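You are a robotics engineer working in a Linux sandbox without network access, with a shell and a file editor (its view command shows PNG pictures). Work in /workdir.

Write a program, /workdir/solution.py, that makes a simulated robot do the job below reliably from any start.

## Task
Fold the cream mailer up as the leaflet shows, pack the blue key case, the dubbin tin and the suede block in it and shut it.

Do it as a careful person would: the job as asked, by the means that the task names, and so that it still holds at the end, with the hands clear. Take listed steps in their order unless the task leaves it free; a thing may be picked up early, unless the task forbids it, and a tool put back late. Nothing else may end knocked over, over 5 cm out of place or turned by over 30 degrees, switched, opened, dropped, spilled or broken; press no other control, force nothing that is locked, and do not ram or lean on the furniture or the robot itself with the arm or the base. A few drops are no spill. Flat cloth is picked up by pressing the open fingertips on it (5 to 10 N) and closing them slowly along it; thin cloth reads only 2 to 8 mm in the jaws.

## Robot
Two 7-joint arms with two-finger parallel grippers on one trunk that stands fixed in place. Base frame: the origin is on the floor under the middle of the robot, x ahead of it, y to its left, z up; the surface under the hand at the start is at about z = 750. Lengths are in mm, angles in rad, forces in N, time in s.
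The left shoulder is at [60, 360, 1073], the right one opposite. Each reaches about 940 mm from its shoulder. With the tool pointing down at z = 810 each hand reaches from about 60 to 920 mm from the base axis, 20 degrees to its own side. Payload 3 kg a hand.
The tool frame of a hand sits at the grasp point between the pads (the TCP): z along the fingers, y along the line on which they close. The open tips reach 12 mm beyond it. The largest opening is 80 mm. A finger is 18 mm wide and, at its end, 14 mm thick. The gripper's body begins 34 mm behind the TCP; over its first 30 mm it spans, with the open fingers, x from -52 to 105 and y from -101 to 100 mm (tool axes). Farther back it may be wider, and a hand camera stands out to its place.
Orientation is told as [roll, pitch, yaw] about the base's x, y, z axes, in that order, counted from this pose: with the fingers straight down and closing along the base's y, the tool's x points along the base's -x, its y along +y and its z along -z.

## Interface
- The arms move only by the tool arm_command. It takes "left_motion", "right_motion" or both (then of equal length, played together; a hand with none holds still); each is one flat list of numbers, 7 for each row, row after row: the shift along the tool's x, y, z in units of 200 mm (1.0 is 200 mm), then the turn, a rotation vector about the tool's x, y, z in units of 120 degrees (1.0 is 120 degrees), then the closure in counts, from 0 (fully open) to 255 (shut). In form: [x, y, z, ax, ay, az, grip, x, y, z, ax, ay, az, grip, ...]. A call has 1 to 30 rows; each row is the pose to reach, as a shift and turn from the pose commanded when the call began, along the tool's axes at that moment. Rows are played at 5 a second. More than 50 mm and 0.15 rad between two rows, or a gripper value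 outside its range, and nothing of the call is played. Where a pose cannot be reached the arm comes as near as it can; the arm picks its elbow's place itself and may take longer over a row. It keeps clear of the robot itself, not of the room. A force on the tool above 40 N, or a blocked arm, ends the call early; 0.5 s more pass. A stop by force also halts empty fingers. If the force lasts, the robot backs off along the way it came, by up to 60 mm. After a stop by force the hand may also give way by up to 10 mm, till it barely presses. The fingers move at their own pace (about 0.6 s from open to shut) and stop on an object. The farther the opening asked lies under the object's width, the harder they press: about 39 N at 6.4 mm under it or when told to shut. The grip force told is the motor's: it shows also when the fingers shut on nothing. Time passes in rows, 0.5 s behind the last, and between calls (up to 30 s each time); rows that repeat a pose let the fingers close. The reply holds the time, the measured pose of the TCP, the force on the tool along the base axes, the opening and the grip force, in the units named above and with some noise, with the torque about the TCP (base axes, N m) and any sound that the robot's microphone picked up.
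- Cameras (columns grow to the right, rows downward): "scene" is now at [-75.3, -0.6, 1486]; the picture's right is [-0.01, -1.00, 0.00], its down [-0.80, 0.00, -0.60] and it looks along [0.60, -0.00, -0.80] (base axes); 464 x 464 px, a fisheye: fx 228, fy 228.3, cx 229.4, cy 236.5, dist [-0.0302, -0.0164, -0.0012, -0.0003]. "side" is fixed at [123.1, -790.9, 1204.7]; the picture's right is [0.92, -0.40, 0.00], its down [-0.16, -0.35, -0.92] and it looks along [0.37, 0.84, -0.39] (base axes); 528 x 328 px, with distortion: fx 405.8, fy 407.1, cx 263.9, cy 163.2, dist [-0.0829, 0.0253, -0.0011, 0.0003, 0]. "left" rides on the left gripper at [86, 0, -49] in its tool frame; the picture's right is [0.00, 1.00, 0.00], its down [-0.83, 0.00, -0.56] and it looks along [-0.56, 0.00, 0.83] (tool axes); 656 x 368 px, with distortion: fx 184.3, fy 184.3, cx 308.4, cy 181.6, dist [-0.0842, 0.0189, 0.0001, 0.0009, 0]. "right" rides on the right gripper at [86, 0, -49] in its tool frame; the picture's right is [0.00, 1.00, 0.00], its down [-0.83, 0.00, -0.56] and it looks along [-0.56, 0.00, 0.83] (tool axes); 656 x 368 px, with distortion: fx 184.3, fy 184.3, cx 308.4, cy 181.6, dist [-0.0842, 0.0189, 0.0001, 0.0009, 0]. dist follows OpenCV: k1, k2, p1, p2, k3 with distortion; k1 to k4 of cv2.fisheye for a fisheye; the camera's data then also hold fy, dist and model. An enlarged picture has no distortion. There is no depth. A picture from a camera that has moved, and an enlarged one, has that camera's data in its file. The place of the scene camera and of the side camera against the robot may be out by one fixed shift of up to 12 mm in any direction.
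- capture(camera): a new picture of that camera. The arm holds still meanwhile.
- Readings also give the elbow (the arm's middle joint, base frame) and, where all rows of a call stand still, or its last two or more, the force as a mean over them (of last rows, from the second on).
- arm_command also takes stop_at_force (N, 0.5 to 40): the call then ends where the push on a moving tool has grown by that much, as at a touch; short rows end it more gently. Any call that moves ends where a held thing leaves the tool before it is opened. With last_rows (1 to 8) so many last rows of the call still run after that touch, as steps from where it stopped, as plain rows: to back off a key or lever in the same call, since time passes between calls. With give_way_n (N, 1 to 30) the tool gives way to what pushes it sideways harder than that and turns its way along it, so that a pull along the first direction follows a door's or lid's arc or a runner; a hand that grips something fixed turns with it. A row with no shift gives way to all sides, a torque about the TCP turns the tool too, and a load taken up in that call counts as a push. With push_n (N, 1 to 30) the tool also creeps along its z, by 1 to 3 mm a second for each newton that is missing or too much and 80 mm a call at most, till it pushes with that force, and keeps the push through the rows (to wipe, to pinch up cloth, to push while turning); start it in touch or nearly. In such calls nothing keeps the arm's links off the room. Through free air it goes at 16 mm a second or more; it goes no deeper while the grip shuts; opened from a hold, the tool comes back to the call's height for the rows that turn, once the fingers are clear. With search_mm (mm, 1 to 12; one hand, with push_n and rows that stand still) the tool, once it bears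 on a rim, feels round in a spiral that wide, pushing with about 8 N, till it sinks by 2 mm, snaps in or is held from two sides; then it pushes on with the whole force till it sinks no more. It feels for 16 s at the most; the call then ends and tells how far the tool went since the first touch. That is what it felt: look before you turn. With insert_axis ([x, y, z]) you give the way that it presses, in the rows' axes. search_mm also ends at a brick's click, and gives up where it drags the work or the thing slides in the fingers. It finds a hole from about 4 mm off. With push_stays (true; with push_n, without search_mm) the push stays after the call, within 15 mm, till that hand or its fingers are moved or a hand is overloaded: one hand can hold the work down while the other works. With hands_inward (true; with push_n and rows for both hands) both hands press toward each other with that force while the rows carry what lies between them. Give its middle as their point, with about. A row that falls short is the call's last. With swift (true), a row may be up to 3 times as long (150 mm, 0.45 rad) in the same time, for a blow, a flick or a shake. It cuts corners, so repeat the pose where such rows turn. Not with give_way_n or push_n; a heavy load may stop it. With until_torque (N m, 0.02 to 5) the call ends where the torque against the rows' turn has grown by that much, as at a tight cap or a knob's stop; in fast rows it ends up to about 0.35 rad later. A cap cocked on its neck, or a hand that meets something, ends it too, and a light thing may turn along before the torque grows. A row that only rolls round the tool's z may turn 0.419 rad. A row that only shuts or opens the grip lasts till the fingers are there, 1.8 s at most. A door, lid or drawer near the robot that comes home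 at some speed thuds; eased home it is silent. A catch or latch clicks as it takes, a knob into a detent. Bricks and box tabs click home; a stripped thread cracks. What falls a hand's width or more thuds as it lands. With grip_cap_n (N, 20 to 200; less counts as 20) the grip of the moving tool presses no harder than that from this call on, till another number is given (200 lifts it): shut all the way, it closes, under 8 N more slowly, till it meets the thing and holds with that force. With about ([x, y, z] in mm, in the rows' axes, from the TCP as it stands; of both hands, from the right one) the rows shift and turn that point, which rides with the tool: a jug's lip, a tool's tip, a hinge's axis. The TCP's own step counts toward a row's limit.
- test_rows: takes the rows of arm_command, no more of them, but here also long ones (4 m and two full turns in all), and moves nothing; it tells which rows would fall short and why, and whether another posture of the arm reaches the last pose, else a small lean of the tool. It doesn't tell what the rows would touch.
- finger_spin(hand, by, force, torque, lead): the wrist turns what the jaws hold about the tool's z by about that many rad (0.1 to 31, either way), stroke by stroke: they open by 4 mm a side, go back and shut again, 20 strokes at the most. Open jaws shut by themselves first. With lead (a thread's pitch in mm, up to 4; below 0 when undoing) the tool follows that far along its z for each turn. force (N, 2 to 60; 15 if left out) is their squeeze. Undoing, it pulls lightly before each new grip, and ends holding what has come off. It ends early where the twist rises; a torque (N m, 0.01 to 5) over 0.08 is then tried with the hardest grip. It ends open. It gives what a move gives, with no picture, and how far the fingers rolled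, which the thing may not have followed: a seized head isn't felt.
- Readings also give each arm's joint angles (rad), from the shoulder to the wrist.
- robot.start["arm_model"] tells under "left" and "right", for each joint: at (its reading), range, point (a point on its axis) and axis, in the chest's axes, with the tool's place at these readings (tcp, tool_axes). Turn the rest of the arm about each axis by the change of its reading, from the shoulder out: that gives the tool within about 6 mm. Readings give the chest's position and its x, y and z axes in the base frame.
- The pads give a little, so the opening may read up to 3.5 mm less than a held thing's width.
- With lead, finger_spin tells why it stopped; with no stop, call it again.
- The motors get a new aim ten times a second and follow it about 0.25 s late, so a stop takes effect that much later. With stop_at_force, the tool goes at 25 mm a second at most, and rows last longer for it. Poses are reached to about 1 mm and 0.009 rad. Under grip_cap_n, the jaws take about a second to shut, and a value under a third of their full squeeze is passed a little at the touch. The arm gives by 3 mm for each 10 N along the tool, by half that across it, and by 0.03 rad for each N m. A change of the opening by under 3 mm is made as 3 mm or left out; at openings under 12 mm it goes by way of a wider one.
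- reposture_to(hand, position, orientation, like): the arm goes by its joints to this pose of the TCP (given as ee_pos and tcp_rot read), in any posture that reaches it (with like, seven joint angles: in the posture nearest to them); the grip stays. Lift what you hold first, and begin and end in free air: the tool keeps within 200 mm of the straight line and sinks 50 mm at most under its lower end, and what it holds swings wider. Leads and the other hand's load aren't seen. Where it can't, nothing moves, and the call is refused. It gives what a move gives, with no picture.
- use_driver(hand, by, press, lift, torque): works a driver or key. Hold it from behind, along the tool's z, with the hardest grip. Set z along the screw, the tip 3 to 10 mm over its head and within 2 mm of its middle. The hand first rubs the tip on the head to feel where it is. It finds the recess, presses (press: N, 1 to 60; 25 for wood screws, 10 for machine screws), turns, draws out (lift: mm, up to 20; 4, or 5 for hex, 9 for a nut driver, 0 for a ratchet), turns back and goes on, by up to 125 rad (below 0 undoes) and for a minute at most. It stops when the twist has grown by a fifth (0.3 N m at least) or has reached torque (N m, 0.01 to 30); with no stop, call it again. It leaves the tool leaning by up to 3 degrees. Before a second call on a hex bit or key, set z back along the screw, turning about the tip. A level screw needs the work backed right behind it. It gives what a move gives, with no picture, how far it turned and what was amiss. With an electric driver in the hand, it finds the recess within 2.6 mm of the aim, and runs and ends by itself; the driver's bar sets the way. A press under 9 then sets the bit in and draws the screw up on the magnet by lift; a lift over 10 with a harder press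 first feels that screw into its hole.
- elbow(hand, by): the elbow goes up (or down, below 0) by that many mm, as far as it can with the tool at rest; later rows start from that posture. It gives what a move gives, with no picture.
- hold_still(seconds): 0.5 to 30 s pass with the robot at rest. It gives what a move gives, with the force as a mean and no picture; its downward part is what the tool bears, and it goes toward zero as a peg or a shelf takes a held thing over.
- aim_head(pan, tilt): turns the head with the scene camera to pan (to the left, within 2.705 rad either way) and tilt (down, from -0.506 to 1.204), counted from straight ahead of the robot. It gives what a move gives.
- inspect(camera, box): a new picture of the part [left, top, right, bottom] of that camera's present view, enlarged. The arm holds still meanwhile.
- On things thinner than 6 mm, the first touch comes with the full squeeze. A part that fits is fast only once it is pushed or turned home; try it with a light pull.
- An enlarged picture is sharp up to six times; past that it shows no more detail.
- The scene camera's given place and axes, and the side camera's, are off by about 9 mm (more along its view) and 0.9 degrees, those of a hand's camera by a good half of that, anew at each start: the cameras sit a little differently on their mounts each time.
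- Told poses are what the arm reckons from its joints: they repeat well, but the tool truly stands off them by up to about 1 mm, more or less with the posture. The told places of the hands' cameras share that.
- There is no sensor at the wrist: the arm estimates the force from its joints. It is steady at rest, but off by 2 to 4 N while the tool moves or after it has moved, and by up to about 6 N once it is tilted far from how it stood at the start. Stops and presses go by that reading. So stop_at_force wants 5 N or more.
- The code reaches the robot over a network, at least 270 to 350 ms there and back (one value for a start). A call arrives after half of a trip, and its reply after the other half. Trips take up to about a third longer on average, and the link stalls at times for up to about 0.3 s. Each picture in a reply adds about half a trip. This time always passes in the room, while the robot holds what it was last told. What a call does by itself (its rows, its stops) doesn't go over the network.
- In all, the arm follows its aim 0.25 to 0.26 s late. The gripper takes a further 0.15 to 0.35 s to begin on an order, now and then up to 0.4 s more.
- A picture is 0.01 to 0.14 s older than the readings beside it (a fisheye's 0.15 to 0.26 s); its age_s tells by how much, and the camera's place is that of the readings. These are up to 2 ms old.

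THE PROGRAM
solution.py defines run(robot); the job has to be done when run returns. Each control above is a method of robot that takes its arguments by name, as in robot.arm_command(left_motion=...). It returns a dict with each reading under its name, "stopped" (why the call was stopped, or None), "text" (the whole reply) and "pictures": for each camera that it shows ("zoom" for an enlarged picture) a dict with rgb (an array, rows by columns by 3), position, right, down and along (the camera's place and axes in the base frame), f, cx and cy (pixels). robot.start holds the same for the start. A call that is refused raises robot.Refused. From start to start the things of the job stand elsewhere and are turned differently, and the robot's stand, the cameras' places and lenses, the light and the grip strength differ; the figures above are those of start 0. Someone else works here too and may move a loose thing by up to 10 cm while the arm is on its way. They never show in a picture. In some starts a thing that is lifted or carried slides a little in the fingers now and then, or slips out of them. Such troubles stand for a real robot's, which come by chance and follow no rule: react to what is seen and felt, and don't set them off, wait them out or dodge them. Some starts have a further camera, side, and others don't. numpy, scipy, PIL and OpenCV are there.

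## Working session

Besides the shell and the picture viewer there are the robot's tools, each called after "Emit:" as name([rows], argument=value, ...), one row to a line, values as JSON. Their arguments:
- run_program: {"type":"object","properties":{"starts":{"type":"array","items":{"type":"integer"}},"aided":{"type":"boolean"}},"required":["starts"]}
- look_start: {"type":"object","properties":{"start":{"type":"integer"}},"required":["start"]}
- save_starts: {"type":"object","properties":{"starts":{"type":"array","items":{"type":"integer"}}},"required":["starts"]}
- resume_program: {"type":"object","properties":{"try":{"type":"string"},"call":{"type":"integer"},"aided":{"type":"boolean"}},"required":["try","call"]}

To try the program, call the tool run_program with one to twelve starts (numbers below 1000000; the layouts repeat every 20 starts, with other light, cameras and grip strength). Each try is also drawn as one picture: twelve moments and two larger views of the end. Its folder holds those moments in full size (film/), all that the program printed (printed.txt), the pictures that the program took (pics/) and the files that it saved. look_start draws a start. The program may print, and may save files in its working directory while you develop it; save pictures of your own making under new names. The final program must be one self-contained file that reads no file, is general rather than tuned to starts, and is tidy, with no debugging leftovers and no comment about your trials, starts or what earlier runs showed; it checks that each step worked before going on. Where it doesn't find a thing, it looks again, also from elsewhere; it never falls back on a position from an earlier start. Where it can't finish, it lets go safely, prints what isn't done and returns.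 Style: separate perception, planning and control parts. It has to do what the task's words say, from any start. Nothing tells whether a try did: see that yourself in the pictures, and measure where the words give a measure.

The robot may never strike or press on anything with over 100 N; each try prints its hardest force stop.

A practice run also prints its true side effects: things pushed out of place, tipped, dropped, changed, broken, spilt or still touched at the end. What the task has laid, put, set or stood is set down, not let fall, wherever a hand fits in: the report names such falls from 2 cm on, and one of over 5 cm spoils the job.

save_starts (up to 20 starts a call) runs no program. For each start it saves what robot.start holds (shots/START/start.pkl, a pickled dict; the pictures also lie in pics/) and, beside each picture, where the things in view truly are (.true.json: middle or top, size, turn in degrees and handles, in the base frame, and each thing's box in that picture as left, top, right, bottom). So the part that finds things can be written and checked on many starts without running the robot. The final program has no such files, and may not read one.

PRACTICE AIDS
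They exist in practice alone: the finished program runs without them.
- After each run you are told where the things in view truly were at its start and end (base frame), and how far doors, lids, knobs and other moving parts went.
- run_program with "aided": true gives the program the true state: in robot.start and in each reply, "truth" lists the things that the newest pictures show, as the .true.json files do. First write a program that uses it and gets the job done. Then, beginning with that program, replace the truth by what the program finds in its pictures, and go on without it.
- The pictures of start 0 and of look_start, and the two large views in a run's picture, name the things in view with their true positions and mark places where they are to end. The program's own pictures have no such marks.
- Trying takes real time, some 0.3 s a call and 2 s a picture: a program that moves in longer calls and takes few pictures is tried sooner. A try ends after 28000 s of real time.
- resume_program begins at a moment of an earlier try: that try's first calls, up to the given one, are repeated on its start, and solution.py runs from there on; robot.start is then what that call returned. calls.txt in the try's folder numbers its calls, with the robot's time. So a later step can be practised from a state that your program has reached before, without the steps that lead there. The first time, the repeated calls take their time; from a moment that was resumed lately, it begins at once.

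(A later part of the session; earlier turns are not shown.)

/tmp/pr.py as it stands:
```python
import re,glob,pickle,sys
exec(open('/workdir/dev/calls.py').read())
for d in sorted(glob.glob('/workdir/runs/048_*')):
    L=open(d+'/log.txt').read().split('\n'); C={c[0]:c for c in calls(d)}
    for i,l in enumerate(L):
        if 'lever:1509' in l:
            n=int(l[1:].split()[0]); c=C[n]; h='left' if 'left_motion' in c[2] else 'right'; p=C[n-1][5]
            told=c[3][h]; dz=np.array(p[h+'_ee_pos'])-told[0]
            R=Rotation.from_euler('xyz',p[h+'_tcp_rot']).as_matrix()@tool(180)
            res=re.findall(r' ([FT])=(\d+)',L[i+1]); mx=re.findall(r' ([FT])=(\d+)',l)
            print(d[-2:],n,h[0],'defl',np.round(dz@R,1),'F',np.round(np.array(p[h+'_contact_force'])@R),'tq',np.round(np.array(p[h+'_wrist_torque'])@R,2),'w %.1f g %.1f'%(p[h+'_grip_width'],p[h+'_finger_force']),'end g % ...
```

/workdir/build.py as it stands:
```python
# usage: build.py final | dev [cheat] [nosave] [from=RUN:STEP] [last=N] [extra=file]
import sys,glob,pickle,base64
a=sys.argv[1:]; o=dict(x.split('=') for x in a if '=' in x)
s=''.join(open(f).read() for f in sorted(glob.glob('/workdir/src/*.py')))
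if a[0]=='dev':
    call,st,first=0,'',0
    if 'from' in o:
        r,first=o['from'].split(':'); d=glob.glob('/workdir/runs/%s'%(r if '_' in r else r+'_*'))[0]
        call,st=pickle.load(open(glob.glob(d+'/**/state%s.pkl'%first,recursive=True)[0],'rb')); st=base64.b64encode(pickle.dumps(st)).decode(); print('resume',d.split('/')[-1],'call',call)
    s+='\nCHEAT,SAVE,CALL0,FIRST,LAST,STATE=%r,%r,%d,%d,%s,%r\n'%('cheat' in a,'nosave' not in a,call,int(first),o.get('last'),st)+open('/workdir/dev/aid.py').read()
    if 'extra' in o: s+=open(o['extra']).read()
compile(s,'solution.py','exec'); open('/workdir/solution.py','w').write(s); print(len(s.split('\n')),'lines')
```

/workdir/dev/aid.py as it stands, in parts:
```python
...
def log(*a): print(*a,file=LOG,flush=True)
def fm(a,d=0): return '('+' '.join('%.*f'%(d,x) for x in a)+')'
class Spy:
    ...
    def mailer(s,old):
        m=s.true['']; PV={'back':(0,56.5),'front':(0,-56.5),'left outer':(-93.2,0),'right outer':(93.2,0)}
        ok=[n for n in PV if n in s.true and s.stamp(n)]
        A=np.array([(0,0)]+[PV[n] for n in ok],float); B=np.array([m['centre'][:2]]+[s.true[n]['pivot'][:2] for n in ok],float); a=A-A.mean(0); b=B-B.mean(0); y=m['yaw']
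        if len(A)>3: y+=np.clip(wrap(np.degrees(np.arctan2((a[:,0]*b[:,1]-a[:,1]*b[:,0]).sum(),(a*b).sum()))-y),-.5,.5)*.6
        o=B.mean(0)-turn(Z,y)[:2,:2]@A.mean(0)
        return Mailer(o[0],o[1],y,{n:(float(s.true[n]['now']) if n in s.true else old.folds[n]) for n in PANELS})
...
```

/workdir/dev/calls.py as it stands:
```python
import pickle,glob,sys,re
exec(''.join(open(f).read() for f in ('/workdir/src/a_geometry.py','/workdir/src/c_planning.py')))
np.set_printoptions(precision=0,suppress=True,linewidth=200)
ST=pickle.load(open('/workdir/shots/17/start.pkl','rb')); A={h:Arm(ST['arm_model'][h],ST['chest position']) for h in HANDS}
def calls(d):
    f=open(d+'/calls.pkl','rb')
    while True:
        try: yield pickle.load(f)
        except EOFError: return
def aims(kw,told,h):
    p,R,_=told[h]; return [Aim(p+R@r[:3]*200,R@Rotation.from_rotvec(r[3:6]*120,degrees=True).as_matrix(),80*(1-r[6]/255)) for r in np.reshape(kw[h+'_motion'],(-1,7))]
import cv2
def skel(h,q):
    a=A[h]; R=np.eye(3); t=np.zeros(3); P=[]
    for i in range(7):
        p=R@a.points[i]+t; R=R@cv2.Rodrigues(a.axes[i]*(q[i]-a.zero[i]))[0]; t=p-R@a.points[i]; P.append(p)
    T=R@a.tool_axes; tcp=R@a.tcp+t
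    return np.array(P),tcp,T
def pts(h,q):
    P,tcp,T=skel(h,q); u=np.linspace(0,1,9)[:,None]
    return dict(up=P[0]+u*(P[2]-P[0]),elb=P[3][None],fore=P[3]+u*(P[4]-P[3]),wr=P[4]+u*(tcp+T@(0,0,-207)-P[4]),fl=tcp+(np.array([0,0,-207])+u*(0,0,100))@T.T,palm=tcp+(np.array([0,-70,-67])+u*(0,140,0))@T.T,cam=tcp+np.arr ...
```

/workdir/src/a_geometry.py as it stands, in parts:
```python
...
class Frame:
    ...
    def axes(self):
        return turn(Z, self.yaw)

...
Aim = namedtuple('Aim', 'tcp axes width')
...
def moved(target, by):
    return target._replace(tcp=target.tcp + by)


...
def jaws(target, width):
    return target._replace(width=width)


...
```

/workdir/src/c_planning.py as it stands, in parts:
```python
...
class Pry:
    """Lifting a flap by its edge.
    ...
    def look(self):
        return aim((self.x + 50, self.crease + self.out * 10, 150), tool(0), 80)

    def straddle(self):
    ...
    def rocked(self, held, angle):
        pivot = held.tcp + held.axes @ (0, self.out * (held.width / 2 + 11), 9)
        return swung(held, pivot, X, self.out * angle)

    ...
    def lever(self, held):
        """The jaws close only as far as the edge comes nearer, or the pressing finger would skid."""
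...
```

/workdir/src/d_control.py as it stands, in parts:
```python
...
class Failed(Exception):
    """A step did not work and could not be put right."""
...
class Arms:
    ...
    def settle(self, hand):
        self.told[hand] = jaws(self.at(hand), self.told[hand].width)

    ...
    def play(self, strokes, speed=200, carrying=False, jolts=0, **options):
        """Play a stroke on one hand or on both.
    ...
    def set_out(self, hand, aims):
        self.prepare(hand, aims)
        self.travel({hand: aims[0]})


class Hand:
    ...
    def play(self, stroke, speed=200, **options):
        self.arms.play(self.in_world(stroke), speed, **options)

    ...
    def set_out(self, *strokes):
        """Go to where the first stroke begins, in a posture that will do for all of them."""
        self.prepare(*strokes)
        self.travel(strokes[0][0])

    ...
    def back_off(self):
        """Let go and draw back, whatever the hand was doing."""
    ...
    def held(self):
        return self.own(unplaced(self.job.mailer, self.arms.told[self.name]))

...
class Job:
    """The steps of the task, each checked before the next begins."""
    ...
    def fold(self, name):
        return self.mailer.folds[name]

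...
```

View /workdir/pics/leaf.png

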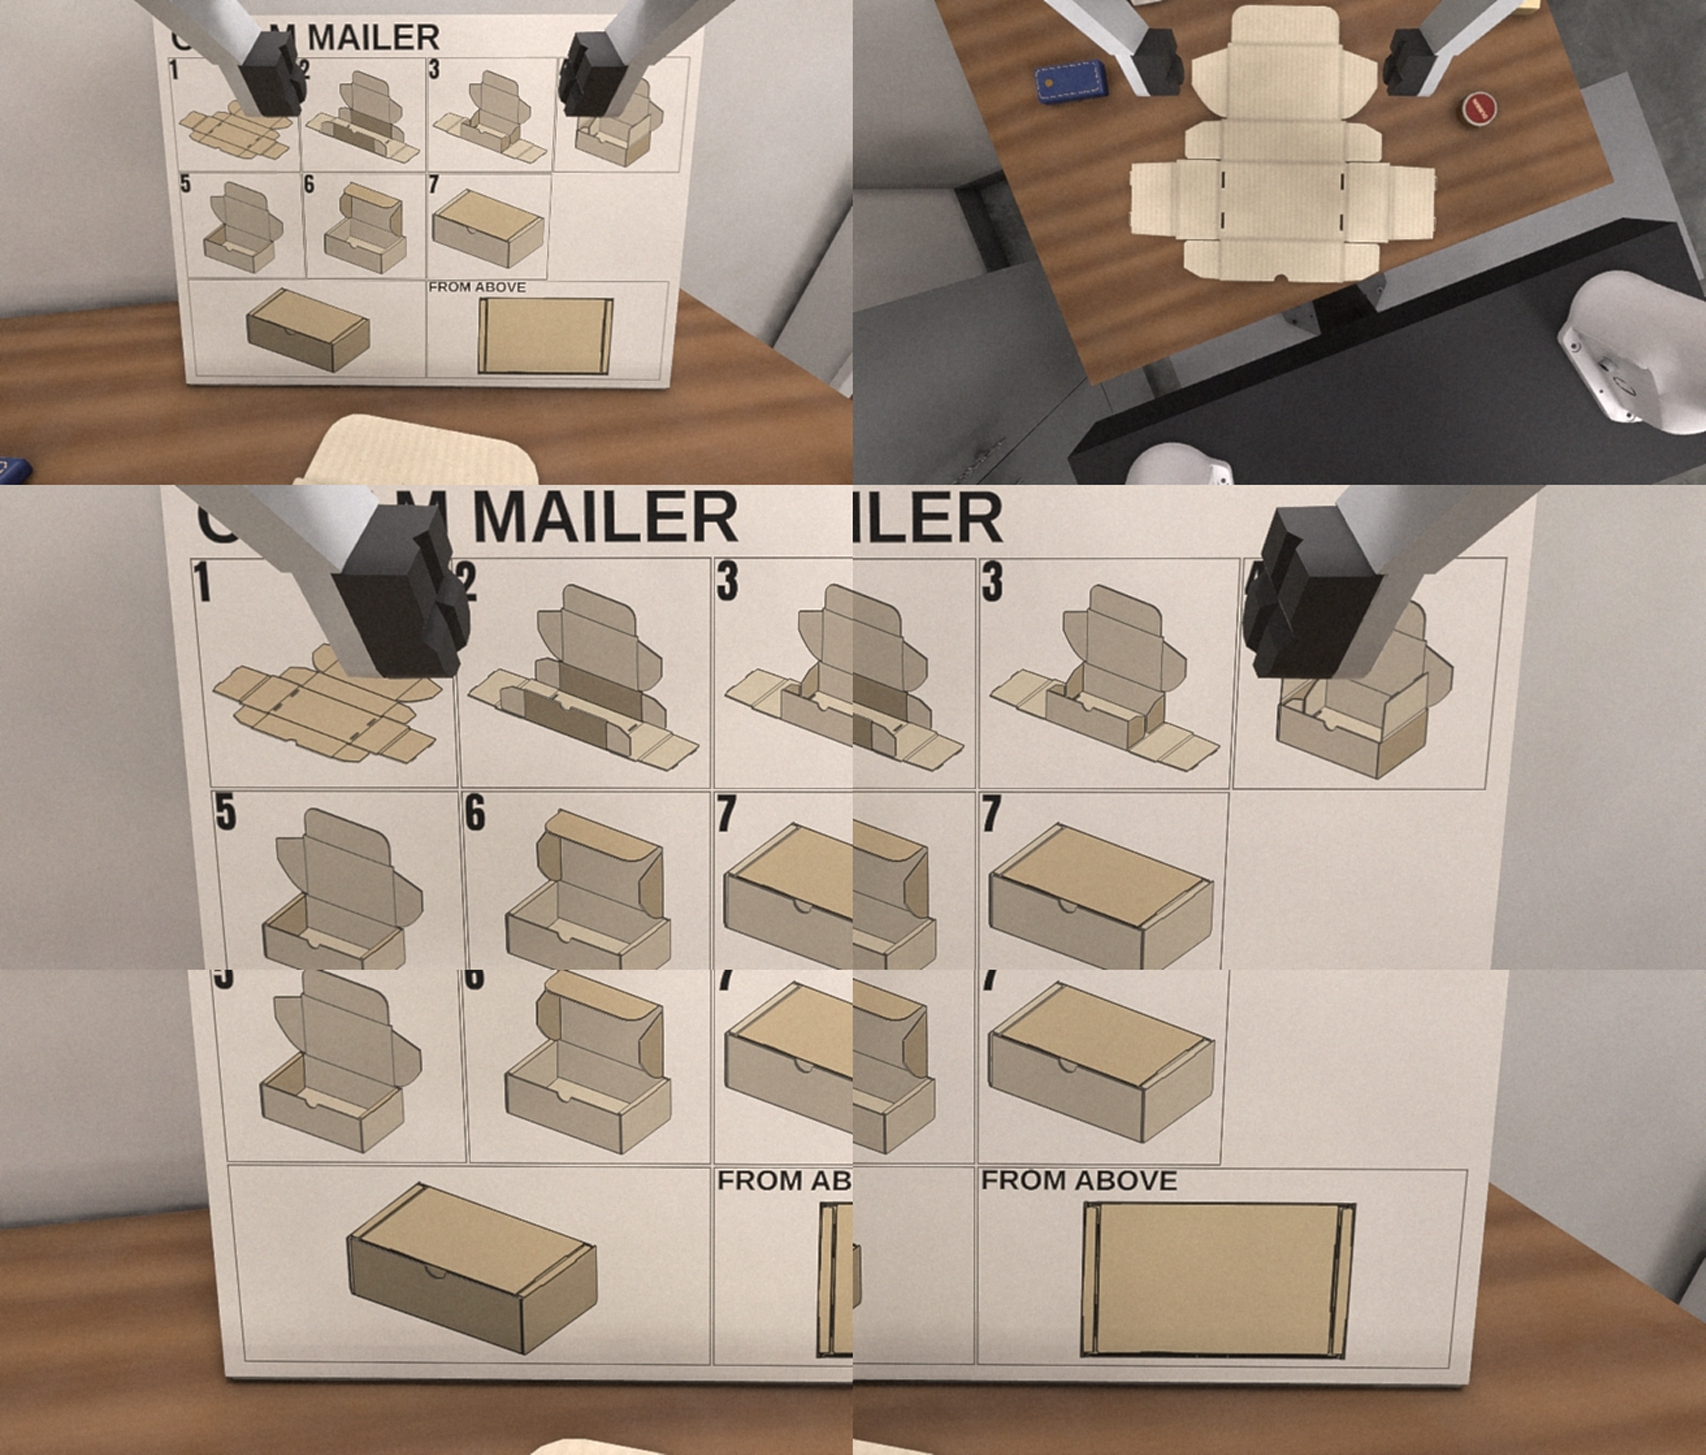

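View /workdir/start0/pics/000_scene.png

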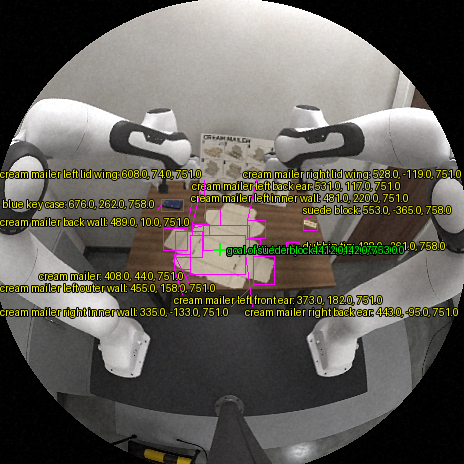

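```bash
cd /workdir; python3 /tmp/pr.py 2>&1 | head -70; grep -n "lever:" runs/048_start24/log.txt | cut -c1-170 | head -30
```

```text
21 38 r defl [-1. -1. -9.] F [  3.   9. -23.] tq [ 1.  0. -0.] w 64.6 g 0.1 end g 0.1  F38 14
21 51 r defl [-0.  0. -8.] F [  1.   9. -22.] tq [ 1. -0.  0.] w 77.8 g 0.1 end g 0.2 ! F23 23
21 111 r defl [  1.  -1. -12.] F [  5.   3. -21.] tq [-1. -0. -0.] w 59.6 g 2.1 end g 0.2  T9 9
21 125 r defl [  1.  -2. -12.] F [  6.   1. -21.] tq [-1. -0. -0.] w 71.0 g 0.9 end g 0.1  T59 27
24 49 l defl [ 0.  1. -9.] F [ -5.  -3. -23.] tq [-1.  0.  0.] w 64.6 g 0.0 end g 0.1  F8 8
24 63 l defl [  1.   1. -10.] F [ -5.  -5. -22.] tq [-1. -0.  0.] w 77.8 g 0.0 end g 0.1  F54 23
24 121 r defl [  1.  -2. -12.] F [  5.   6. -21.] tq [-1.  0. -0.] w 59.5 g 1.7 end g 0.1  T3 3
24 134 r defl [ -0.  -2. -12.] F [  5.   4. -21.] tq [-1.  0. -0.] w 59.8 g 2.5 end g 7.5  T41 16
24 147 r defl [  1.  -3. -10.] F [  3.   2. -22.] tq [-1.  0. -0.] w 70.3 g 1.5 end g 0.0  T24 24
25 69 r defl [-0. -1. -9.] F [  3.   5. -24.] tq [ 0. -0. -0.] w 64.8 g 0.0 end g 0.0  F11 11
25 83 r defl [ 0. -2. -9.] F [  5.   7. -23.] tq [ 1. -0.  0.] w 77.3 g 0.0 end g 0.0 ! F13 13
25 98 r defl [ 1. -1. -8.] F [  4.   5. -22.] tq [ 1. -0. -0.] w 75.8 g 0.0 end g 0.3 ! F21 21
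27 50 r defl [ -1.  -0. -10.] F [  7.   4. -22.] tq [ 1. -0.  0.] w 65.7 g 0.1 end g 0.0  F5 5
27 63 r defl [ -1.  -0. -10.] F [  6.   4. -22.] tq [1. 0. 0.] w 65.0 g 0.1 end g 5.8  F45 19
27 77 r defl [ -1.   0. -10.] F [  6.   7. -21.] tq [1. 0. 0.] w 74.6 g 0.0 end g 0.5  F53 23
27 134 r defl [  1.  -2. -12.] F [  6.   6. -21.] tq [-1.  0. -0.] w 59.7 g 2.4 end g 0.1  T8 8
27 148 r defl [  1.  -2. -14.] F [  7.   2. -22.] tq [-1. -0. -0.] w 72.3 g 2.7 end g 0.0  T57 26
28 49 l defl [ -0.   1. -10.] F [  5.  -8. -24.] tq [-1. -0. -0.] w 65.0 g 0.0 end g 0.0  F38 14
28 62 l defl [-0. -0. -8.] F [  3. -10. -21.] tq [-1. -0. -0.] w 77.7 g 0.1 end g 0.0  F55 25
28 122 r defl [  0.  -2. -13.] F [  6.   3. -22.] tq [-1.  0.  0.] w 59.5 g 1.8 end g 0.1  T6 6
28 136 r defl [  1.  -2. -14.] F [  7.   1. -22.] tq [-1.  0. -0.] w 58.9 g 2.7 end g 3.1  T48 21
29 62 l defl [-2.  0. -9.] F [  4.  -2. -22.] tq [0. 0. 0.] w 64.6 g 0.1 end g 0.0  [] []
29 77 l defl [ -1.   1. -10.] F [  7.  -0. -24.] tq [1. 0. 0.] w 65.3 g 0.0 end g 0.0  [] []
29 91 l defl [ -1.   0. -10.] F [  6.   0. -24.] tq [1. 0. 0.] w 65.3 g 0.0 end g 0.0  [] []
29 105 l defl [-0. -0. -8.] F [  7.  -2. -22.] tq [1. 0. 0.] w 65.6 g 0.4 end g 0.1  [] []
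29 120 l defl [-0. -0. -9.] F [  7.   0. -22.] tq [1. 0. 0.] w 66.0 g 0.0 end g 1.7 ! [] []
29 135 l defl [ -0.  -0. -10.] F [  7.  -1. -25.] tq [1. 0. 0.] w 64.9 g 0.0 end g 0.0  [] []
29 149 l defl [-1.  0. -9.] F [  7.  -2. -24.] tq [1. 0. 0.] w 65.6 g 0.0 end g 0.0  [] []
29 164 l defl [ -1.  -0. -10.] F [  6.  -1. -22.] tq [1. 0. 0.] w 64.9 g 0.1 end g 0.2  [] []
29 180 l defl [ -1.   0. -10.] F [  6.  -1. -24.] tq [1. 0. 0.] w 64.9 g 0.1 end g 0.0  [] []
29 197 l defl [-1.  0. -9.] F [  3.  -3. -22.] tq [1. 0. 0.] w 65.6 g 0.4 end g 0.1  [] []
31 76 r defl [  1.  -1. -11.] F [ -6.   7. -23.] tq [ 1. -0.  0.] w 64.8 g 0.0 end g 0.0  [] []
31 90 r defl [  2.  -0. -10.] F [ -6.   4. -21.] tq [ 1.  0. -0.] w 65.2 g 0.1 end g 0.1  F1 1
31 106 r defl [  1.  -0. -10.] F [ -5.   8. -22.] tq [ 1. -0.  0.] w 65.2 g 0.1 end g 0.0  F11 11
31 119 r defl [ 1. -1. -9.] F [ -6.   6. -22.] tq [ 1.  0. -0.] w 77.8 g 0.0 end g 0.1  F48 19
31 134 r defl [  1.   1. -10.] F [ -7.  10. -21.] tq [1. 0. 0.] w 74.0 g 0.0 end g 0.6 ! F21 21
31 196 r defl [ -0.  -2. -13.] F [  7.   5. -21.] tq [-1.  0.  0.] w 59.5 g 1.8 end g 0.0  [] 79
31 209 r defl [  0.  -1. -11.] F [  4.   3. -21.] tq [-0. -0.  0.] w 59.8 g 1.5 end g 0.0  [] 79
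31 224 r defl [ -0.  -2. -13.] F [  8.   5. -21.] tq [-1. -0.  0.] w 60.0 g 1.8 end g 0.1  [] 79
31 240 r defl [  1.  -1. -14.] F [  8.   2. -23.] tq [-1.  0. -0.] w 59.5 g 1.6 end g 0.1  [] 79
31 254 r defl [ -0.  -2. -14.] F [  8.   5. -22.] tq [-1. -0.  0.] w 59.8 g 2.6 end g 0.1  [] 79
31 270 r defl [  1.  -2. -13.] F [  7.   2. -23.] tq [-1. -0.  0.] w 59.8 g 1.2 end g 0.1  T1 1
31 285 r defl [ -0.  -2. -14.] F [  7.   6. -22.] tq [-1. -0.  0.] w 60.2 g 2.6 end g 0.0  T6 6
31 299 r defl [ -1.  -2. -13.] F [  9.   5. -25.] tq [-1. -0. -0.] w 59.2 g 1.9 end g 5.5  T43 17
31 313 r defl [  1.  -3. -12.] F [  8.  -1. -23.] tq [-1. -0. -0.] w 70.5 g 2.0 end g 0.0  T59 27
33 49 l defl [ 0.  1. -9.] F [  0.  -4. -21.] tq [-1. -0.  0.] w 64.4 g 0.1 end g 0.0  F11 11
33 62 l defl [ 0.  1. -9.] F [  2.  -9. -22.] tq [-1. -0.  0.] w 77.8 g 0.1 end g 0.0  F55 24
33 121 r defl [  1.  -2. -14.] F [  9.   5. -23.] tq [-1. -0. -0.] w 59.9 g 3.2 end g 0.1  T10 10
33 135 r defl [  2.  -2. -13.] F [  5.   2. -22.] tq [-1.  0. -0.] w 71.7 g 2.1 end g 0.1  T59 27
34 61 r defl [ -1.  -1. -11.] F [  3.   4. -23.] tq [-1.  0. -0.] w 66.1 g 1.4 end g 0.3 ! [] []
34 79 r defl [ -1.  -1. -13.] F [  7.   3. -23.] tq [-1.  0. -0.] w 65.8 g 1.5 end g 0.1  F1 1
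34 94 r defl [ -1.  -1. -11.] F [  8.   3. -23.] tq [-1.  0. -0.] w 66.1 g 1.0 end g 0.0  [] []
34 110 r defl [ -1.   0. -12.] F [  6.   4. -23.] tq [-1.  0. -0.] w 65.5 g 1.3 end g 0.0  [] []
34 125 r defl [ -1.   0. -11.] F [  6.   2. -23.] tq [-1.  0. -0.] w 66.1 g 2.1 end g 0.2  [] []
34 139 r defl [ -0.  -1. -12.] F [ 10.   2. -22.] tq [-1.  0. -0.] w 65.5 g 0.8 end g 0.1  [] []
34 152 r defl [ -1.  -1. -11.] F [  9.   4. -23.] tq [-1.  0. -0.] w 65.5 g 1.0 end g 0.1 ! [] []
34 170 r defl [ -1.  -0. -11.] F [  7.   4. -23.] tq [-1. -0. -0.] w 65.5 g 1.7 end g 0.0  [] []
34 183 r defl [ -1.  -1. -10.] F [  7.   2. -23.] tq [-1.  0. -0.] w 66.1 g 0.8 end g 0.2  [] []
34 197 r defl [ -1.   0. -12.] F [  7.   3. -22.] tq [-1.  0. -0.] w 65.8 g 1.8 end g 0.1  [] []
35 51 r defl [  0.  -2. -10.] F [  3.   7. -21.] tq [1. 0. 0.] w 64.9 g 0.1 end g 0.1  F6 6
35 64 r defl [ -0.  -2. -10.] F [  3.   8. -23.] tq [ 1.  0. -0.] w 64.9 g 0.1 end g 0.1 ! F8 8
35 79 r defl [ -0.  -1. -10.] F [  3.   7. -22.] tq [ 1.  0. -0.] w 76.0 g 0.1 end g 0.0 ! F22 22
35 139 r defl [ -0.  -2. -14.] F [  3.   2. -22.] tq [-1.  0. -0.] w 59.0 g 1.5 end g 0.0  [] 80
35 153 r defl [  0.  -2. -14.] F [  6.   5. -21.] tq [-1.  0. -0.] w 59.2 g 2.0 end g 0.1  T6 6
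35 167 r defl [ -0.  -2. -13.] F [  7.   5. -23.] tq [-1. -0. -0.] w 59.4 g 2.3 end g 2.0  T49 21
36 51 r defl [ -1.  -2. -10.] F [  4.   8. -24.] tq [ 1. -0. -0.] w 65.5 g 0.1 end g 0.1  F9 9
36 64 r defl [ -0.  -1. -10.] F [  2.  11. -23.] tq [ 1.  0. -0.] w 78.1 g 0.1 end g 0.8  F55 24
33:#42 77s lever:1499 L(-13.8 -66.6 149.0)(-1 0 1) w79.9 | (-0 0 1) y0 t0  
35:#46 84s lever:1502 L(35.0 -82.0 2.5)(1 -5 20) w64.6 | (-0 3 1) y0 t0  
36:#47 85s lever:1507 L(34.6 -82.0 1.7)(3 -3 21) w64.8 | (-0 3 1) y0 t0  
37:#48 86s lever:1507 L(34.6 -81.9 1.7)(5 -3 23) w64.6 | (-0 3 1) y0 t0  
38:#49 90s lever:1509 L(33.9 -73.0 22.9)(-2 -5 23) w59.3 | (-1 4 1) y0 t0 F=8 
39:#50 93s lever:1511 L(-14.9 -67.5 150.1)(-1 1 -1) w78.0 | (-0 5 2) y0 t0 F=8 
43:#57 104s lever:1499 L(-14.7 -67.3 148.6)(-1 0 1) w78.0 | (-0 -0 2) y0 t0 F=8 
45:#61 111s lever:1502 L(34.4 -75.9 2.6)(2 -3 16) w78.0 | (-1 2 1) y0 t0 F=8 
46:#62 112s lever:1507 L(34.3 -75.8 2.4)(5 -5 22) w77.8 | (-1 2 1) y0 t0 F=8 
47:#63 115s lever:1509 L(33.5 -64.6 25.9)(-0 -6 23) w67.7 | (-1 4 1) y0 t0 F=54 
48:#64 118s lever:1511 L(-15.3 -67.7 150.6)(-1 0 -1) w77.8 | (0 5 2) y0 t0 F=23 
82:#115 221s lever:1499 L(-202.9 0.5 4.9)(1 2 14) w69.8 R(29.2 236.6 149.7)(-1 -2 1) w79.9 | (-0 -1 2) y-0 t0 F=82 lf=-5 
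84:#119 228s lever:1502 L(-202.9 0.4 4.9)(1 2 13) w69.8 R(-18.8 252.1 3.1)(5 -5 15) w59.3 | (-0 -0 2) y0 t0 lf=-5 
85:#120 229s lever:1507 L(-202.9 0.4 4.9)(1 3 13) w69.8 R(-19.0 252.2 1.5)(5 -5 21) w59.5 | (-0 -0 2) y0 t0 lf=-5 
86:#121 233s lever:1509 L(-202.8 0.5 4.9)(2 3 13) w69.8 R(-19.4 245.6 21.5)(4 -1 22) w54.0 | (-0 -0 2) y0 t0 T=3 lf=-5 
87:#122 235s lever:1511 L(-202.9 0.2 4.9)(-0 1 14) w69.8 R(30.4 236.8 149.9)(-2 -1 0) w78.2 | (-0 -0 2) y0 t0 F=82 T=3 lf=-5 
90:#128 245s lever:1499 L(-202.9 1.1 4.9)(1 1 14) w69.8 R(31.0 236.1 149.2)(-1 1 2) w78.2 | (-0 0 2) y-0 t0 F=82 T=3 lf=-5 
92:#132 251s lever:1502 L(-202.9 1.1 4.9)(1 1 14) w69.8 R(-19.8 251.7 3.0)(3 -2 13) w59.5 | (-0 -1 2) y-0 t0 F=82 T=5 lf=-5 
93:#133 253s lever:1507 L(-202.9 1.1 4.9)(1 2 14) w69.8 R(-20.1 251.9 2.0)(5 -3 21) w59.8 | (-0 -1 2) y-0 t0 F=82 T=5 lf=-5 
94:#134 256s lever:1509 L(-202.8 1.1 4.9)(1 2 14) w69.8 R(-20.3 245.0 22.7)(2 1 21) w54.5 | (-0 0 2) y-0 t0 T=41 lf=-5 
95:#135 259s lever:1511 L(-202.9 0.8 4.9)(1 1 14) w69.8 R(29.2 237.9 150.9)(-1 -1 1) w78.0 | (-0 -1 2) y-0 t0 F=82 T=16 lf=-5 
98:#141 268s lever:1499 L(-203.1 0.7 4.9)(2 1 15) w69.8 R(30.3 237.2 149.2)(-1 -2 0) w78.0 | (-0 0 2) y0 t0 F=82 T=16 lf=-5 
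100:#145 275s lever:1502 L(-203.1 0.6 4.9)(1 1 15) w69.8 R(-18.9 244.4 5.9)(3 -1 14) w70.3 | (-0 -1 2) y-1 t0 T=17 lf=-5 
101:#146 276s lever:1507 L(-203.1 0.6 4.9)(1 1 15) w69.8 R(-19.1 244.5 5.6)(3 -3 21) w70.3 | (-0 -1 2) y-1 t0 T=17 lf=-5 
102:#147 280s lever:1509 L(-203.3 0.1 5.0)(1 0 15) w69.8 R(-19.2 237.4 26.6)(2 12 23) w68.4 | (-0 -2 2) y-1 t0 T=24 lf=-5 
103:#148 283s lever:1511 L(-203.5 -0.1 5.0)(-1 -2 16) w69.8 R(30.7 237.5 150.3)(-2 -1 1) w77.5 | (-0 -3 2) y-1 t0 F=82 T=24 lf=-5 
```

```bash
cd /workdir; python3 - <<'E'
exec(open('/workdir/dev/calls.py').read())
for c in calls('runs/049_start29'):
    if c[0] in (48,64): print(c[5]['text'][:900]); print()
E
cat > dev/x_pry2.py <<'E'

def xpry(self, hand, flap):
    a=self.arms
    def st():
        r=a.reading; h=hand.name; m=hand.measured
        F=np.array(r[h+'_contact_force'])@self.mailer.axes; T=np.array(r[h+'_wrist_torque'])@self.mailer.axes
        return '[F%s t%.2f w%.1f g%.1f a%s]'%(fm(F),T[0],hand.width,r[h+'_finger_force'],SPY.true[flap]['now'])
    p=Pry(flap,0); hand.set_out([p.look()], p.straddle(), p.lever(p.straddle()[-1]))
    self.look(cameras=('scene', hand.name))
    for below,N,sq,behind,extra in [(2.15,23,3.6,5,0),(2.15,23,3.6,5,2),(2.15,23,5.5,12,2),(2.7,23,3.6,5,2),(2.7,23,5.5,12,2),(3.3,23,5.5,12,2),(1.6,23,5.5,12,2),(2.15,29,5.5,12,2),(2.7,29,5.5,12,2),(2.7,29,7.5,12,2),(2.15,15,3.6,12,2),(2.7,15,5.5,12,2)]:
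        self.mailer=SPY.mailer(self.mailer)
        if self.fold(flap)>3: log('XP set',self.fold(flap)); break
        p=Pry(flap,0); p.behind=behind; o='XP b%.2f N%d sq%.1f be%d ex%d '%(below,N,sq,behind,extra)
        try:
            s=p.straddle(); s=s[:9]+[moved(t,-p.out*extra*Y) for t in s[9:]]
            hand.play(s, grip_cap_n=200)
            for _ in range(4):
                m=hand.measured; b=p.out*m.axes[2,1]*(m.width+14)
                rock=0 if abs(b-below)<.2 else np.clip(np.degrees((b-below)/(m.width+14)),-1,.6); missing=N-hand.push
                if not rock and abs(missing)<2.5: break
                hand.play([moved(p.rocked(hand.held, rock), -missing / 2.6 * Z)] * 2)
            o+=st(); held=jaws(hand.held,hand.width)
            hand.play([jaws(moved(held,-.05*r*Z),held.width-sq) for r in (1,2,3,4)],grip_cap_n=20); o+=st()
            for tilts in ((2,4,4),(6,8,8)):
                hand.play([Aim((t:=p.rocked(held,k)).tcp-p.out*(3*np.radians(k)+.6)*Y-k/12*Z,t.axes,held.width-sq) for k in tilts]); o+=st()
        except Blocked as e: o+=' STOP'
        log(o)
        here=hand.measured
        try: hand.play([jaws(here,min(80,here.width+6))]*3+[jaws(moved(here,25*Z),min(80,here.width+6))],jolts=2,grip_cap_n=200)
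        except Blocked: hand.back_off()
        a.settle(hand.name)
    raise Failed('done')
Job.pry=xpry
E
python3 build.py dev cheat nosave last=3 extra=dev/x_pry2.py
```

```text
time_s: 90.9
left_ee_pos: [529.6, 223.0, 764.5]
left_tcp_rot: [-0.021, -0.004, -0.58]
left_contact_force: [0.1, -2.1, 1.5]
left_wrist_torque: [0.2, -0.01, 0.01]
left_grip_width: 61.9
left_finger_force: 0.1
left_joint angles: [0.34, 0.469, -0.042, 2.391, 0.141, 0.288, -0.412]
left_elbow: [265.0, 291.0, 1317.8]
right_ee_pos: [480.0, -300.7, 1149.8]
right_tcp_rot: [-0.003, -0.258, 1.574]
right_contact_force: [-1.6, 0.5, 2.2]
right_wrist_torque: [-0.26, -0.14, -0.19]
right_grip_width: 79.6
right_finger_force: 0.1
right_joint angles: [0.4, -0.463, -0.314, 2.335, 0.126, 1.22, -1.499]
right_elbow: [5.0, -410.9, 1390.9]
left joints allow a turn about the tool's z of: [4.189, -3.142]
chest position: [-0.0, -0.4, 1073.1]
chest axes: [[1.0, -0.0001, 0.0001], [0.0001, 1.0, 0.0002], [-0.0001, -0.0002, 1.0]]
head pan, tilt: [0.002, 0.932]
stops so far: 1, the hardest at 40 N
stopped in row 5 (left han

time_s: 116.9
left_ee_pos: [517.6, 200.8, 782.8]
left_tcp_rot: [0.445, -0.01, -0.571]
left_contact_force: [-2.0, -2.0, 6.2]
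left_wrist_torque: [0.04, 0.09, -0.09]
left_grip_width: 62.2
left_finger_force: 0.1
left_joint angles: [1.267, 0.602, -0.78, 2.456, -0.155, 0.23, 0.168]
left_elbow: [183.1, 160.1, 1300.2]
right_ee_pos: [479.8, -300.8, 1150.2]
right_tcp_rot: [-0.003, -0.258, 1.574]
right_contact_force: [-1.4, 0.9, 0.1]
right_wrist_torque: [-0.06, -0.12, -0.15]
right_grip_width: 79.6
right_finger_force: 0.0
right_joint angles: [0.4, -0.463, -0.314, 2.335, 0.126, 1.22, -1.499]
right_elbow: [5.0, -410.9, 1390.9]
left joints allow a turn about the tool's z of: [4.363, -2.793]
chest position: [-0.1, -0.4, 1073.1]
chest axes: [[1.0, -0.0001, 0.0001], [0.0001, 1.0, 0.0002], [-0.0001, -0.0002, 1.0]]
head pan, tilt: [0.002, 0.932]
stops so far: 2, the hardest at 40 N
stopped in row 12 (left h

1991 lines
```

Emit:
run_program(starts=[29,34,24], aided=true)

```text
start 29: the program ran to its end; ended at 289 s after 142 calls; force stops 3, the hardest at 40 N; side effects: none; picture: runs/050_start29/film.png
truly, at the start (base frame, mm): cream mailer middle [514.0, 136.0, 751.0], turned 147.0 degrees; blue key case middle [490.0, 380.0, 758.0], turned 68.0 degrees; cream mailer inside top [511.0, 133.0, 753.0], turned 147.0 degrees; dubbin tin middle [646.0, -102.0, 758.0], turned -90.0 degrees; suede block middle [573.0, -176.0, 758.0], turned -5.0 degrees; cream mailer right front ear middle [463.0, 271.0, 751.0], turned to -0.0 degrees (shut 90.0, open 0.0); cream mailer right wall top middle [381.0, 222.0, 751.0], turned to 0.0 degrees (shut 90.0, open 0.0); cream mailer right outer wall middle [409.0, 204.0, 751.0], turned to -0.0 degrees (shut 90.0, open 0.0); cream mailer right inner wall middle [353.0, 240.0, 751.0], turned to 0.0 degrees (shut 90.0, open 0.0); cream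 mailer front wall middle [561.0, 209.0, 751.0], turned to 0.0 degrees (shut 90.0, open 0.0); cream mailer left lid wing middle [508.0, -66.0, 751.0], turned to 0.0 degrees (shut 90.0, open 0.0); cream mailer right back ear middle [371.0, 127.0, 751.0], turned to 0.0 degrees (shut 90.0, open 0.0); cream mailer tuck flap middle [376.0, -77.0, 751.0], turned to -0.0 degrees (shut 90.0, open 0.0); cream mailer lid middle [420.0, -9.0, 751.0], turned to -0.0 degrees (shut 90.0, open 0.0); cream mailer left back ear middle [564.0, 2.0, 751.0], turned to 0.0 degrees (shut 90.0, open 0.0); cream mailer back wall middle [466.0, 63.0, 751.0], turned to -0.0 degrees (shut 90.0, open 0.0)
truly, at the end (base frame, mm): cream mailer middle [484.0, 64.0, 752.0], turned 150.0 degrees; blue key case middle [489.0, 423.0, 758.0], turned 180.0 degrees; cream mailer inside top [482.0, 61.0, 753.0], turned 150.0 degrees; dubbin tin middle [678.0, -186.0, 758.0], turned -90.0 degrees; suede block middle [573.0, -176.0, 758.0], turned -5.0 degrees; cream mailer front wall middle [527.0, 139.0, 752.0], turned to 0.0 degrees (shut 90.0, open 0.0); cream mailer right front ear middle [427.0, 196.0, 752.0], turned to 0.1 degrees (shut 90.0, open 0.0); cream mailer right outer wall middle [376.0, 126.0, 752.0], turned to 0.2 degrees (shut 90.0, open 0.0); cream mailer right wall top middle [347.0, 143.0, 752.0], turned to -0.2 degrees (shut 90.0, open 0.0); cream mailer left front ear middle [626.0, 81.0, 752.0], turned to 0.0 degrees (shut 90.0, open 0.0); cream mailer back wall middle [440.0, -11.0, 751.0], turned to -0.0 degrees (shut 90.0, open 0.0); cream mailer right inner wall middle [318.0, 160.0, 752.0], turned to -0.1 degrees (shut 90.0, open 0.0); cream mailer left outer wall middle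 [591.0, 2.0, 752.0], turned to 0.0 degrees (shut 90.0, open 0.0); cream mailer right back ear middle [341.0, 47.0, 752.0], turned to 0.0 degrees (shut 90.0, open 0.0); cream mailer left wall top middle [620.0, -14.0, 752.0], turned to -0.0 degrees (shut 90.0, open 0.0); cream mailer left back ear middle [541.0, -67.0, 752.0], turned to 0.4 degrees (shut 90.0, open 0.0)
truly, parts that move: cream mailer right front ear turns from 90 (shut) to 0 (open) degrees: -0 at the start, -0 to 0.1 on the way, 0.1 at the end; cream mailer right wall top turns from 90 (shut) to 0 (open) degrees: 0 at the start, -0.2 to 0 on the way, -0.2 at the end; cream mailer right outer wall turns from 90 (shut) to 0 (open) degrees: -0 at the start, -0 to 0.8 on the way, 0.2 at the end; cream mailer right inner wall turns from 90 (shut) to 0 (open) degrees: 0 at the start, -0.1 to 0 on the way, -0.1 at the end; cream mailer front wall turns from 90 (shut) to 0 (open) degrees: 0 at the start, 0 to 9.6 on the way, 0 at the end; cream mailer left lid wing turns from 90 (shut) to 0 (open) degrees: 0 at the start, 0 to 0 on the way, 0 at the end; cream mailer right back ear turns from 90 (shut) to 0 (open) degrees: 0 at the start, 0 to 0 on the way, 0 at the end; cream mailer tuck flap turns from 90 (shut) to 0 (open) degrees: -0 at the start, -0 to -0 on the way, -0 at the end
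FAILED step 2 done call 138

start 34: the program ran to its end; ended at 233 s after 127 calls; force stops 5, the hardest at 40 N; side effects: none; picture: runs/050_start34/film.png
truly, at the start (base frame, mm): cream mailer middle [530.0, 0.0, 751.0], turned 67.0 degrees; blue key case middle [587.0, 334.0, 758.0], turned 70.0 degrees; cream mailer inside top [526.0, 1.0, 753.0], turned 67.0 degrees; dubbin tin middle [401.0, -285.0, 758.0], turned -69.0 degrees; suede block middle [619.0, -249.0, 758.0], turned 6.0 degrees; cream mailer left inner wall middle [454.0, -176.0, 751.0], turned to 0.0 degrees (shut 90.0, open 0.0); cream mailer left wall top middle [467.0, -145.0, 751.0], turned to 0.0 degrees (shut 90.0, open 0.0); cream mailer left front ear middle [563.0, -140.0, 751.0], turned to -0.0 degrees (shut 90.0, open 0.0); cream mailer left outer wall middle [480.0, -114.0, 751.0], turned to -0.0 degrees (shut 90.0, open 0.0); cream mailer left back ear middle [406.0, -72.0, 751.0], turned to 0.0 degrees (shut 90.0, open 0.0); cream mailer front wall middle [609.0, -35.0, 751.0], turned to 0.0 degrees (shut 90.0, open 0.0); cream mailer right back ear middle [497.0, 139.0, 751.0], turned to 0.0 degrees (shut 90.0, open 0.0); cream mailer right inner wall middle [606.0, 175.0, 751.0], turned to 0.0 degrees (shut 90.0, open 0.0); cream mailer right wall top middle [593.0, 144.0, 751.0], turned to 0.0 degrees (shut 90.0, open 0.0); cream mailer right lid wing middle [413.0, 164.0, 751.0], turned to 0.0 degrees (shut 90.0, open 0.0); cream mailer right outer wall middle [579.0, 113.0, 751.0], turned to -0.0 degrees (shut 90.0, open 0.0)
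truly, at the end (base frame, mm): cream mailer middle [457.0, 44.0, 752.0], turned 64.0 degrees; blue key case middle [587.0, 334.0, 758.0], turned 70.0 degrees; cream mailer inside top [453.0, 46.0, 753.0], turned 64.0 degrees; dubbin tin middle [401.0, -285.0, 758.0], turned -69.0 degrees; suede block middle [636.0, -286.0, 758.0], turned 0.0 degrees; cream mailer front wall middle [535.0, 5.0, 752.0], turned to 0.1 degrees (shut 90.0, open 0.0); cream mailer left front ear middle [482.0, -97.0, 752.0], turned to 0.1 degrees (shut 90.0, open 0.0); cream mailer left outer wall middle [402.0, -67.0, 752.0], turned to 0.1 degrees (shut 90.0, open 0.0); cream mailer left wall top middle [387.0, -97.0, 752.0], turned to -0.1 degrees (shut 90.0, open 0.0); cream mailer right front ear middle [585.0, 109.0, 752.0], turned to 0.2 degrees (shut 90.0, open 0.0); cream mailer back wall middle [379.0, 83.0, 752.0], turned to 0.0 degrees (shut 90.0, open 0.0); cream mailer left inner wall middle [372.0, -127.0, 752.0], turned to -0.1 degrees (shut 90.0, open 0.0); cream mailer right outer wall middle [512.0, 155.0, 752.0], turned to 0.1 degrees (shut 90.0, open 0.0); cream mailer left back ear middle [329.0, -21.0, 752.0], turned to 0.3 degrees (shut 90.0, open 0.0); cream mailer right wall top middle [527.0, 185.0, 752.0], turned to -0.0 degrees (shut 90.0, open 0.0); cream mailer right back ear middle [432.0, 185.0, 752.0], turned to 0.1 degrees (shut 90.0, open 0.0)
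truly, parts that move: cream mailer left inner wall turns from 90 (shut) to 0 (open) degrees: 0 at the start, -0.1 to 0 on the way, -0.1 at the end; cream mailer left wall top turns from 90 (shut) to 0 (open) degrees: 0 at the start, -0.1 to 0 on the way, -0.1 at the end; cream mailer left front ear turns from 90 (shut) to 0 (open) degrees: -0 at the start, -0 to 0.1 on the way, 0.1 at the end; cream mailer left outer wall turns from 90 (shut) to 0 (open) degrees: -0 at the start, -0 to 0.9 on the way, 0.1 at the end; cream mailer left back ear turns from 90 (shut) to 0 (open) degrees: 0 at the start, 0 to 0.3 on the way, 0.3 at the end; cream mailer front wall turns from 90 (shut) to 0 (open) degrees: 0 at the start, 0 to 9.8 on the way, 0.1 at the end; cream mailer right back ear turns from 90 (shut) to 0 (open) degrees: 0 at the start, 0 to 0.1 on the way, 0.1 at the end; cream mailer right inner wall turns from 90 (shut) to 0 (open) degrees: 0 at the start, 0 to 0 on the way, 0 at the end
FAILED step 2 done call 123

start 24: the program ran to its end; ended at 257 s after 134 calls; force stops 6, the hardest at 40 N; side effects: none; picture: runs/050_start24/film.png
truly, at the start (base frame, mm): cream mailer middle [497.0, 30.0, 751.0], turned -178.0 degrees; blue key case middle [624.0, 351.0, 758.0], turned 118.0 degrees; cream mailer inside top [497.0, 26.0, 753.0], turned -178.0 degrees; dubbin tin middle [708.0, -251.0, 758.0], turned -173.0 degrees; suede block middle [307.0, -217.0, 758.0], turned 91.0 degrees; cream mailer front wall middle [494.0, 117.0, 751.0], turned to 0.0 degrees (shut 90.0, open 0.0); cream mailer left front ear middle [609.0, 119.0, 751.0], turned to -0.0 degrees (shut 90.0, open 0.0); cream mailer left outer wall middle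 [621.0, 34.0, 751.0], turned to -0.0 degrees (shut 90.0, open 0.0); leaflet middle [814.0, 124.0, 895.0], turned -88.0 degrees; cream mailer left lid wing middle [606.0, -140.0, 751.0], turned to 0.0 degrees (shut 90.0, open 0.0); cream mailer left wall top middle [654.0, 35.0, 751.0], turned to 0.0 degrees (shut 90.0, open 0.0); cream mailer right front ear middle [379.0, 113.0, 751.0], turned to -0.0 degrees (shut 90.0, open 0.0); cream mailer tuck flap middle [503.0, -224.0, 751.0], turned to -0.0 degrees (shut 90.0, open 0.0); cream mailer left inner wall middle [688.0, 35.0, 751.0], turned to 0.0 degrees (shut 90.0, open 0.0); cream mailer lid middle [501.0, -142.0, 751.0], turned to -0.0 degrees (shut 90.0, open 0.0); cream mailer left back ear middle [614.0, -52.0, 751.0], turned to 0.0 degrees (shut 90.0, open 0.0)
truly, at the end (base frame, mm): cream mailer middle [516.0, -79.0, 752.0], turned -175.0 degrees; blue key case middle [624.0, 351.0, 758.0], turned 118.0 degrees; cream mailer inside top [517.0, -83.0, 753.0], turned -175.0 degrees; dubbin tin middle [704.0, -272.0, 758.0], turned 180.0 degrees; suede block middle [392.0, -306.0, 758.0], turned -16.0 degrees; cream mailer front wall middle [508.0, 7.0, 752.0], turned to 0.2 degrees (shut 90.0, open 0.0); cream mailer right front ear middle [394.0, -5.0, 752.0], turned to 0.0 degrees (shut 90.0, open 0.0); cream mailer right outer wall middle [393.0, -91.0, 752.0], turned to 0.2 degrees (shut 90.0, open 0.0); cream mailer right wall top middle [359.0, -94.0, 752.0], turned to -0.3 degrees (shut 90.0, open 0.0); cream mailer left front ear middle [623.0, 17.0, 752.0], turned to 0.5 degrees (shut 90.0, open 0.0); cream mailer back wall middle [524.0, -166.0, 752.0], turned to 0.0 degrees (shut 90.0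, open 0.0); cream mailer right inner wall middle [326.0, -97.0, 752.0], turned to -0.2 degrees (shut 90.0, open 0.0); cream mailer left outer wall middle [640.0, -68.0, 752.0], turned to 0.1 degrees (shut 90.0, open 0.0); cream mailer right back ear middle [410.0, -175.0, 752.0], turned to 0.0 degrees (shut 90.0, open 0.0); cream mailer left wall top middle [673.0, -65.0, 752.0], turned to -0.0 degrees (shut 90.0, open 0.0); cream mailer left back ear middle [639.0, -154.0, 752.0], turned to 0.7 degrees (shut 90.0, open 0.0)
truly, parts that move: cream mailer front wall turns from 90 (shut) to 0 (open) degrees: 0 at the start, 0 to 9.3 on the way, 0.2 at the end; cream mailer left front ear turns from 90 (shut) to 0 (open) degrees: -0 at the start, -0 to 0.6 on the way, 0.5 at the end; cream mailer left outer wall turns from 90 (shut) to 0 (open) degrees: -0 at the start, -0 to 0.5 on the way, 0.1 at the end; cream mailer left lid wing turns from 90 (shut) to 0 (open) degrees: 0 at the start, 0 to 0 on the way, 0 at the end; cream mailer left wall top turns from 90 (shut) to 0 (open) degrees: 0 at the start, -0.1 to 0 on the way, -0 at the end; cream mailer right front ear turns from 90 (shut) to 0 (open) degrees: -0 at the start, -0 to -0 on the way, 0 at the end; cream mailer tuck flap turns from 90 (shut) to 0 (open) degrees: -0 at the start, -0 to -0 on the way, -0 at the end; cream mailer left inner wall turns from 90 (shut) to 0 (open) degrees: 0 at the start, 0 to 0 on the way, 0 at the end
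FAILED step 2 done call 130
```

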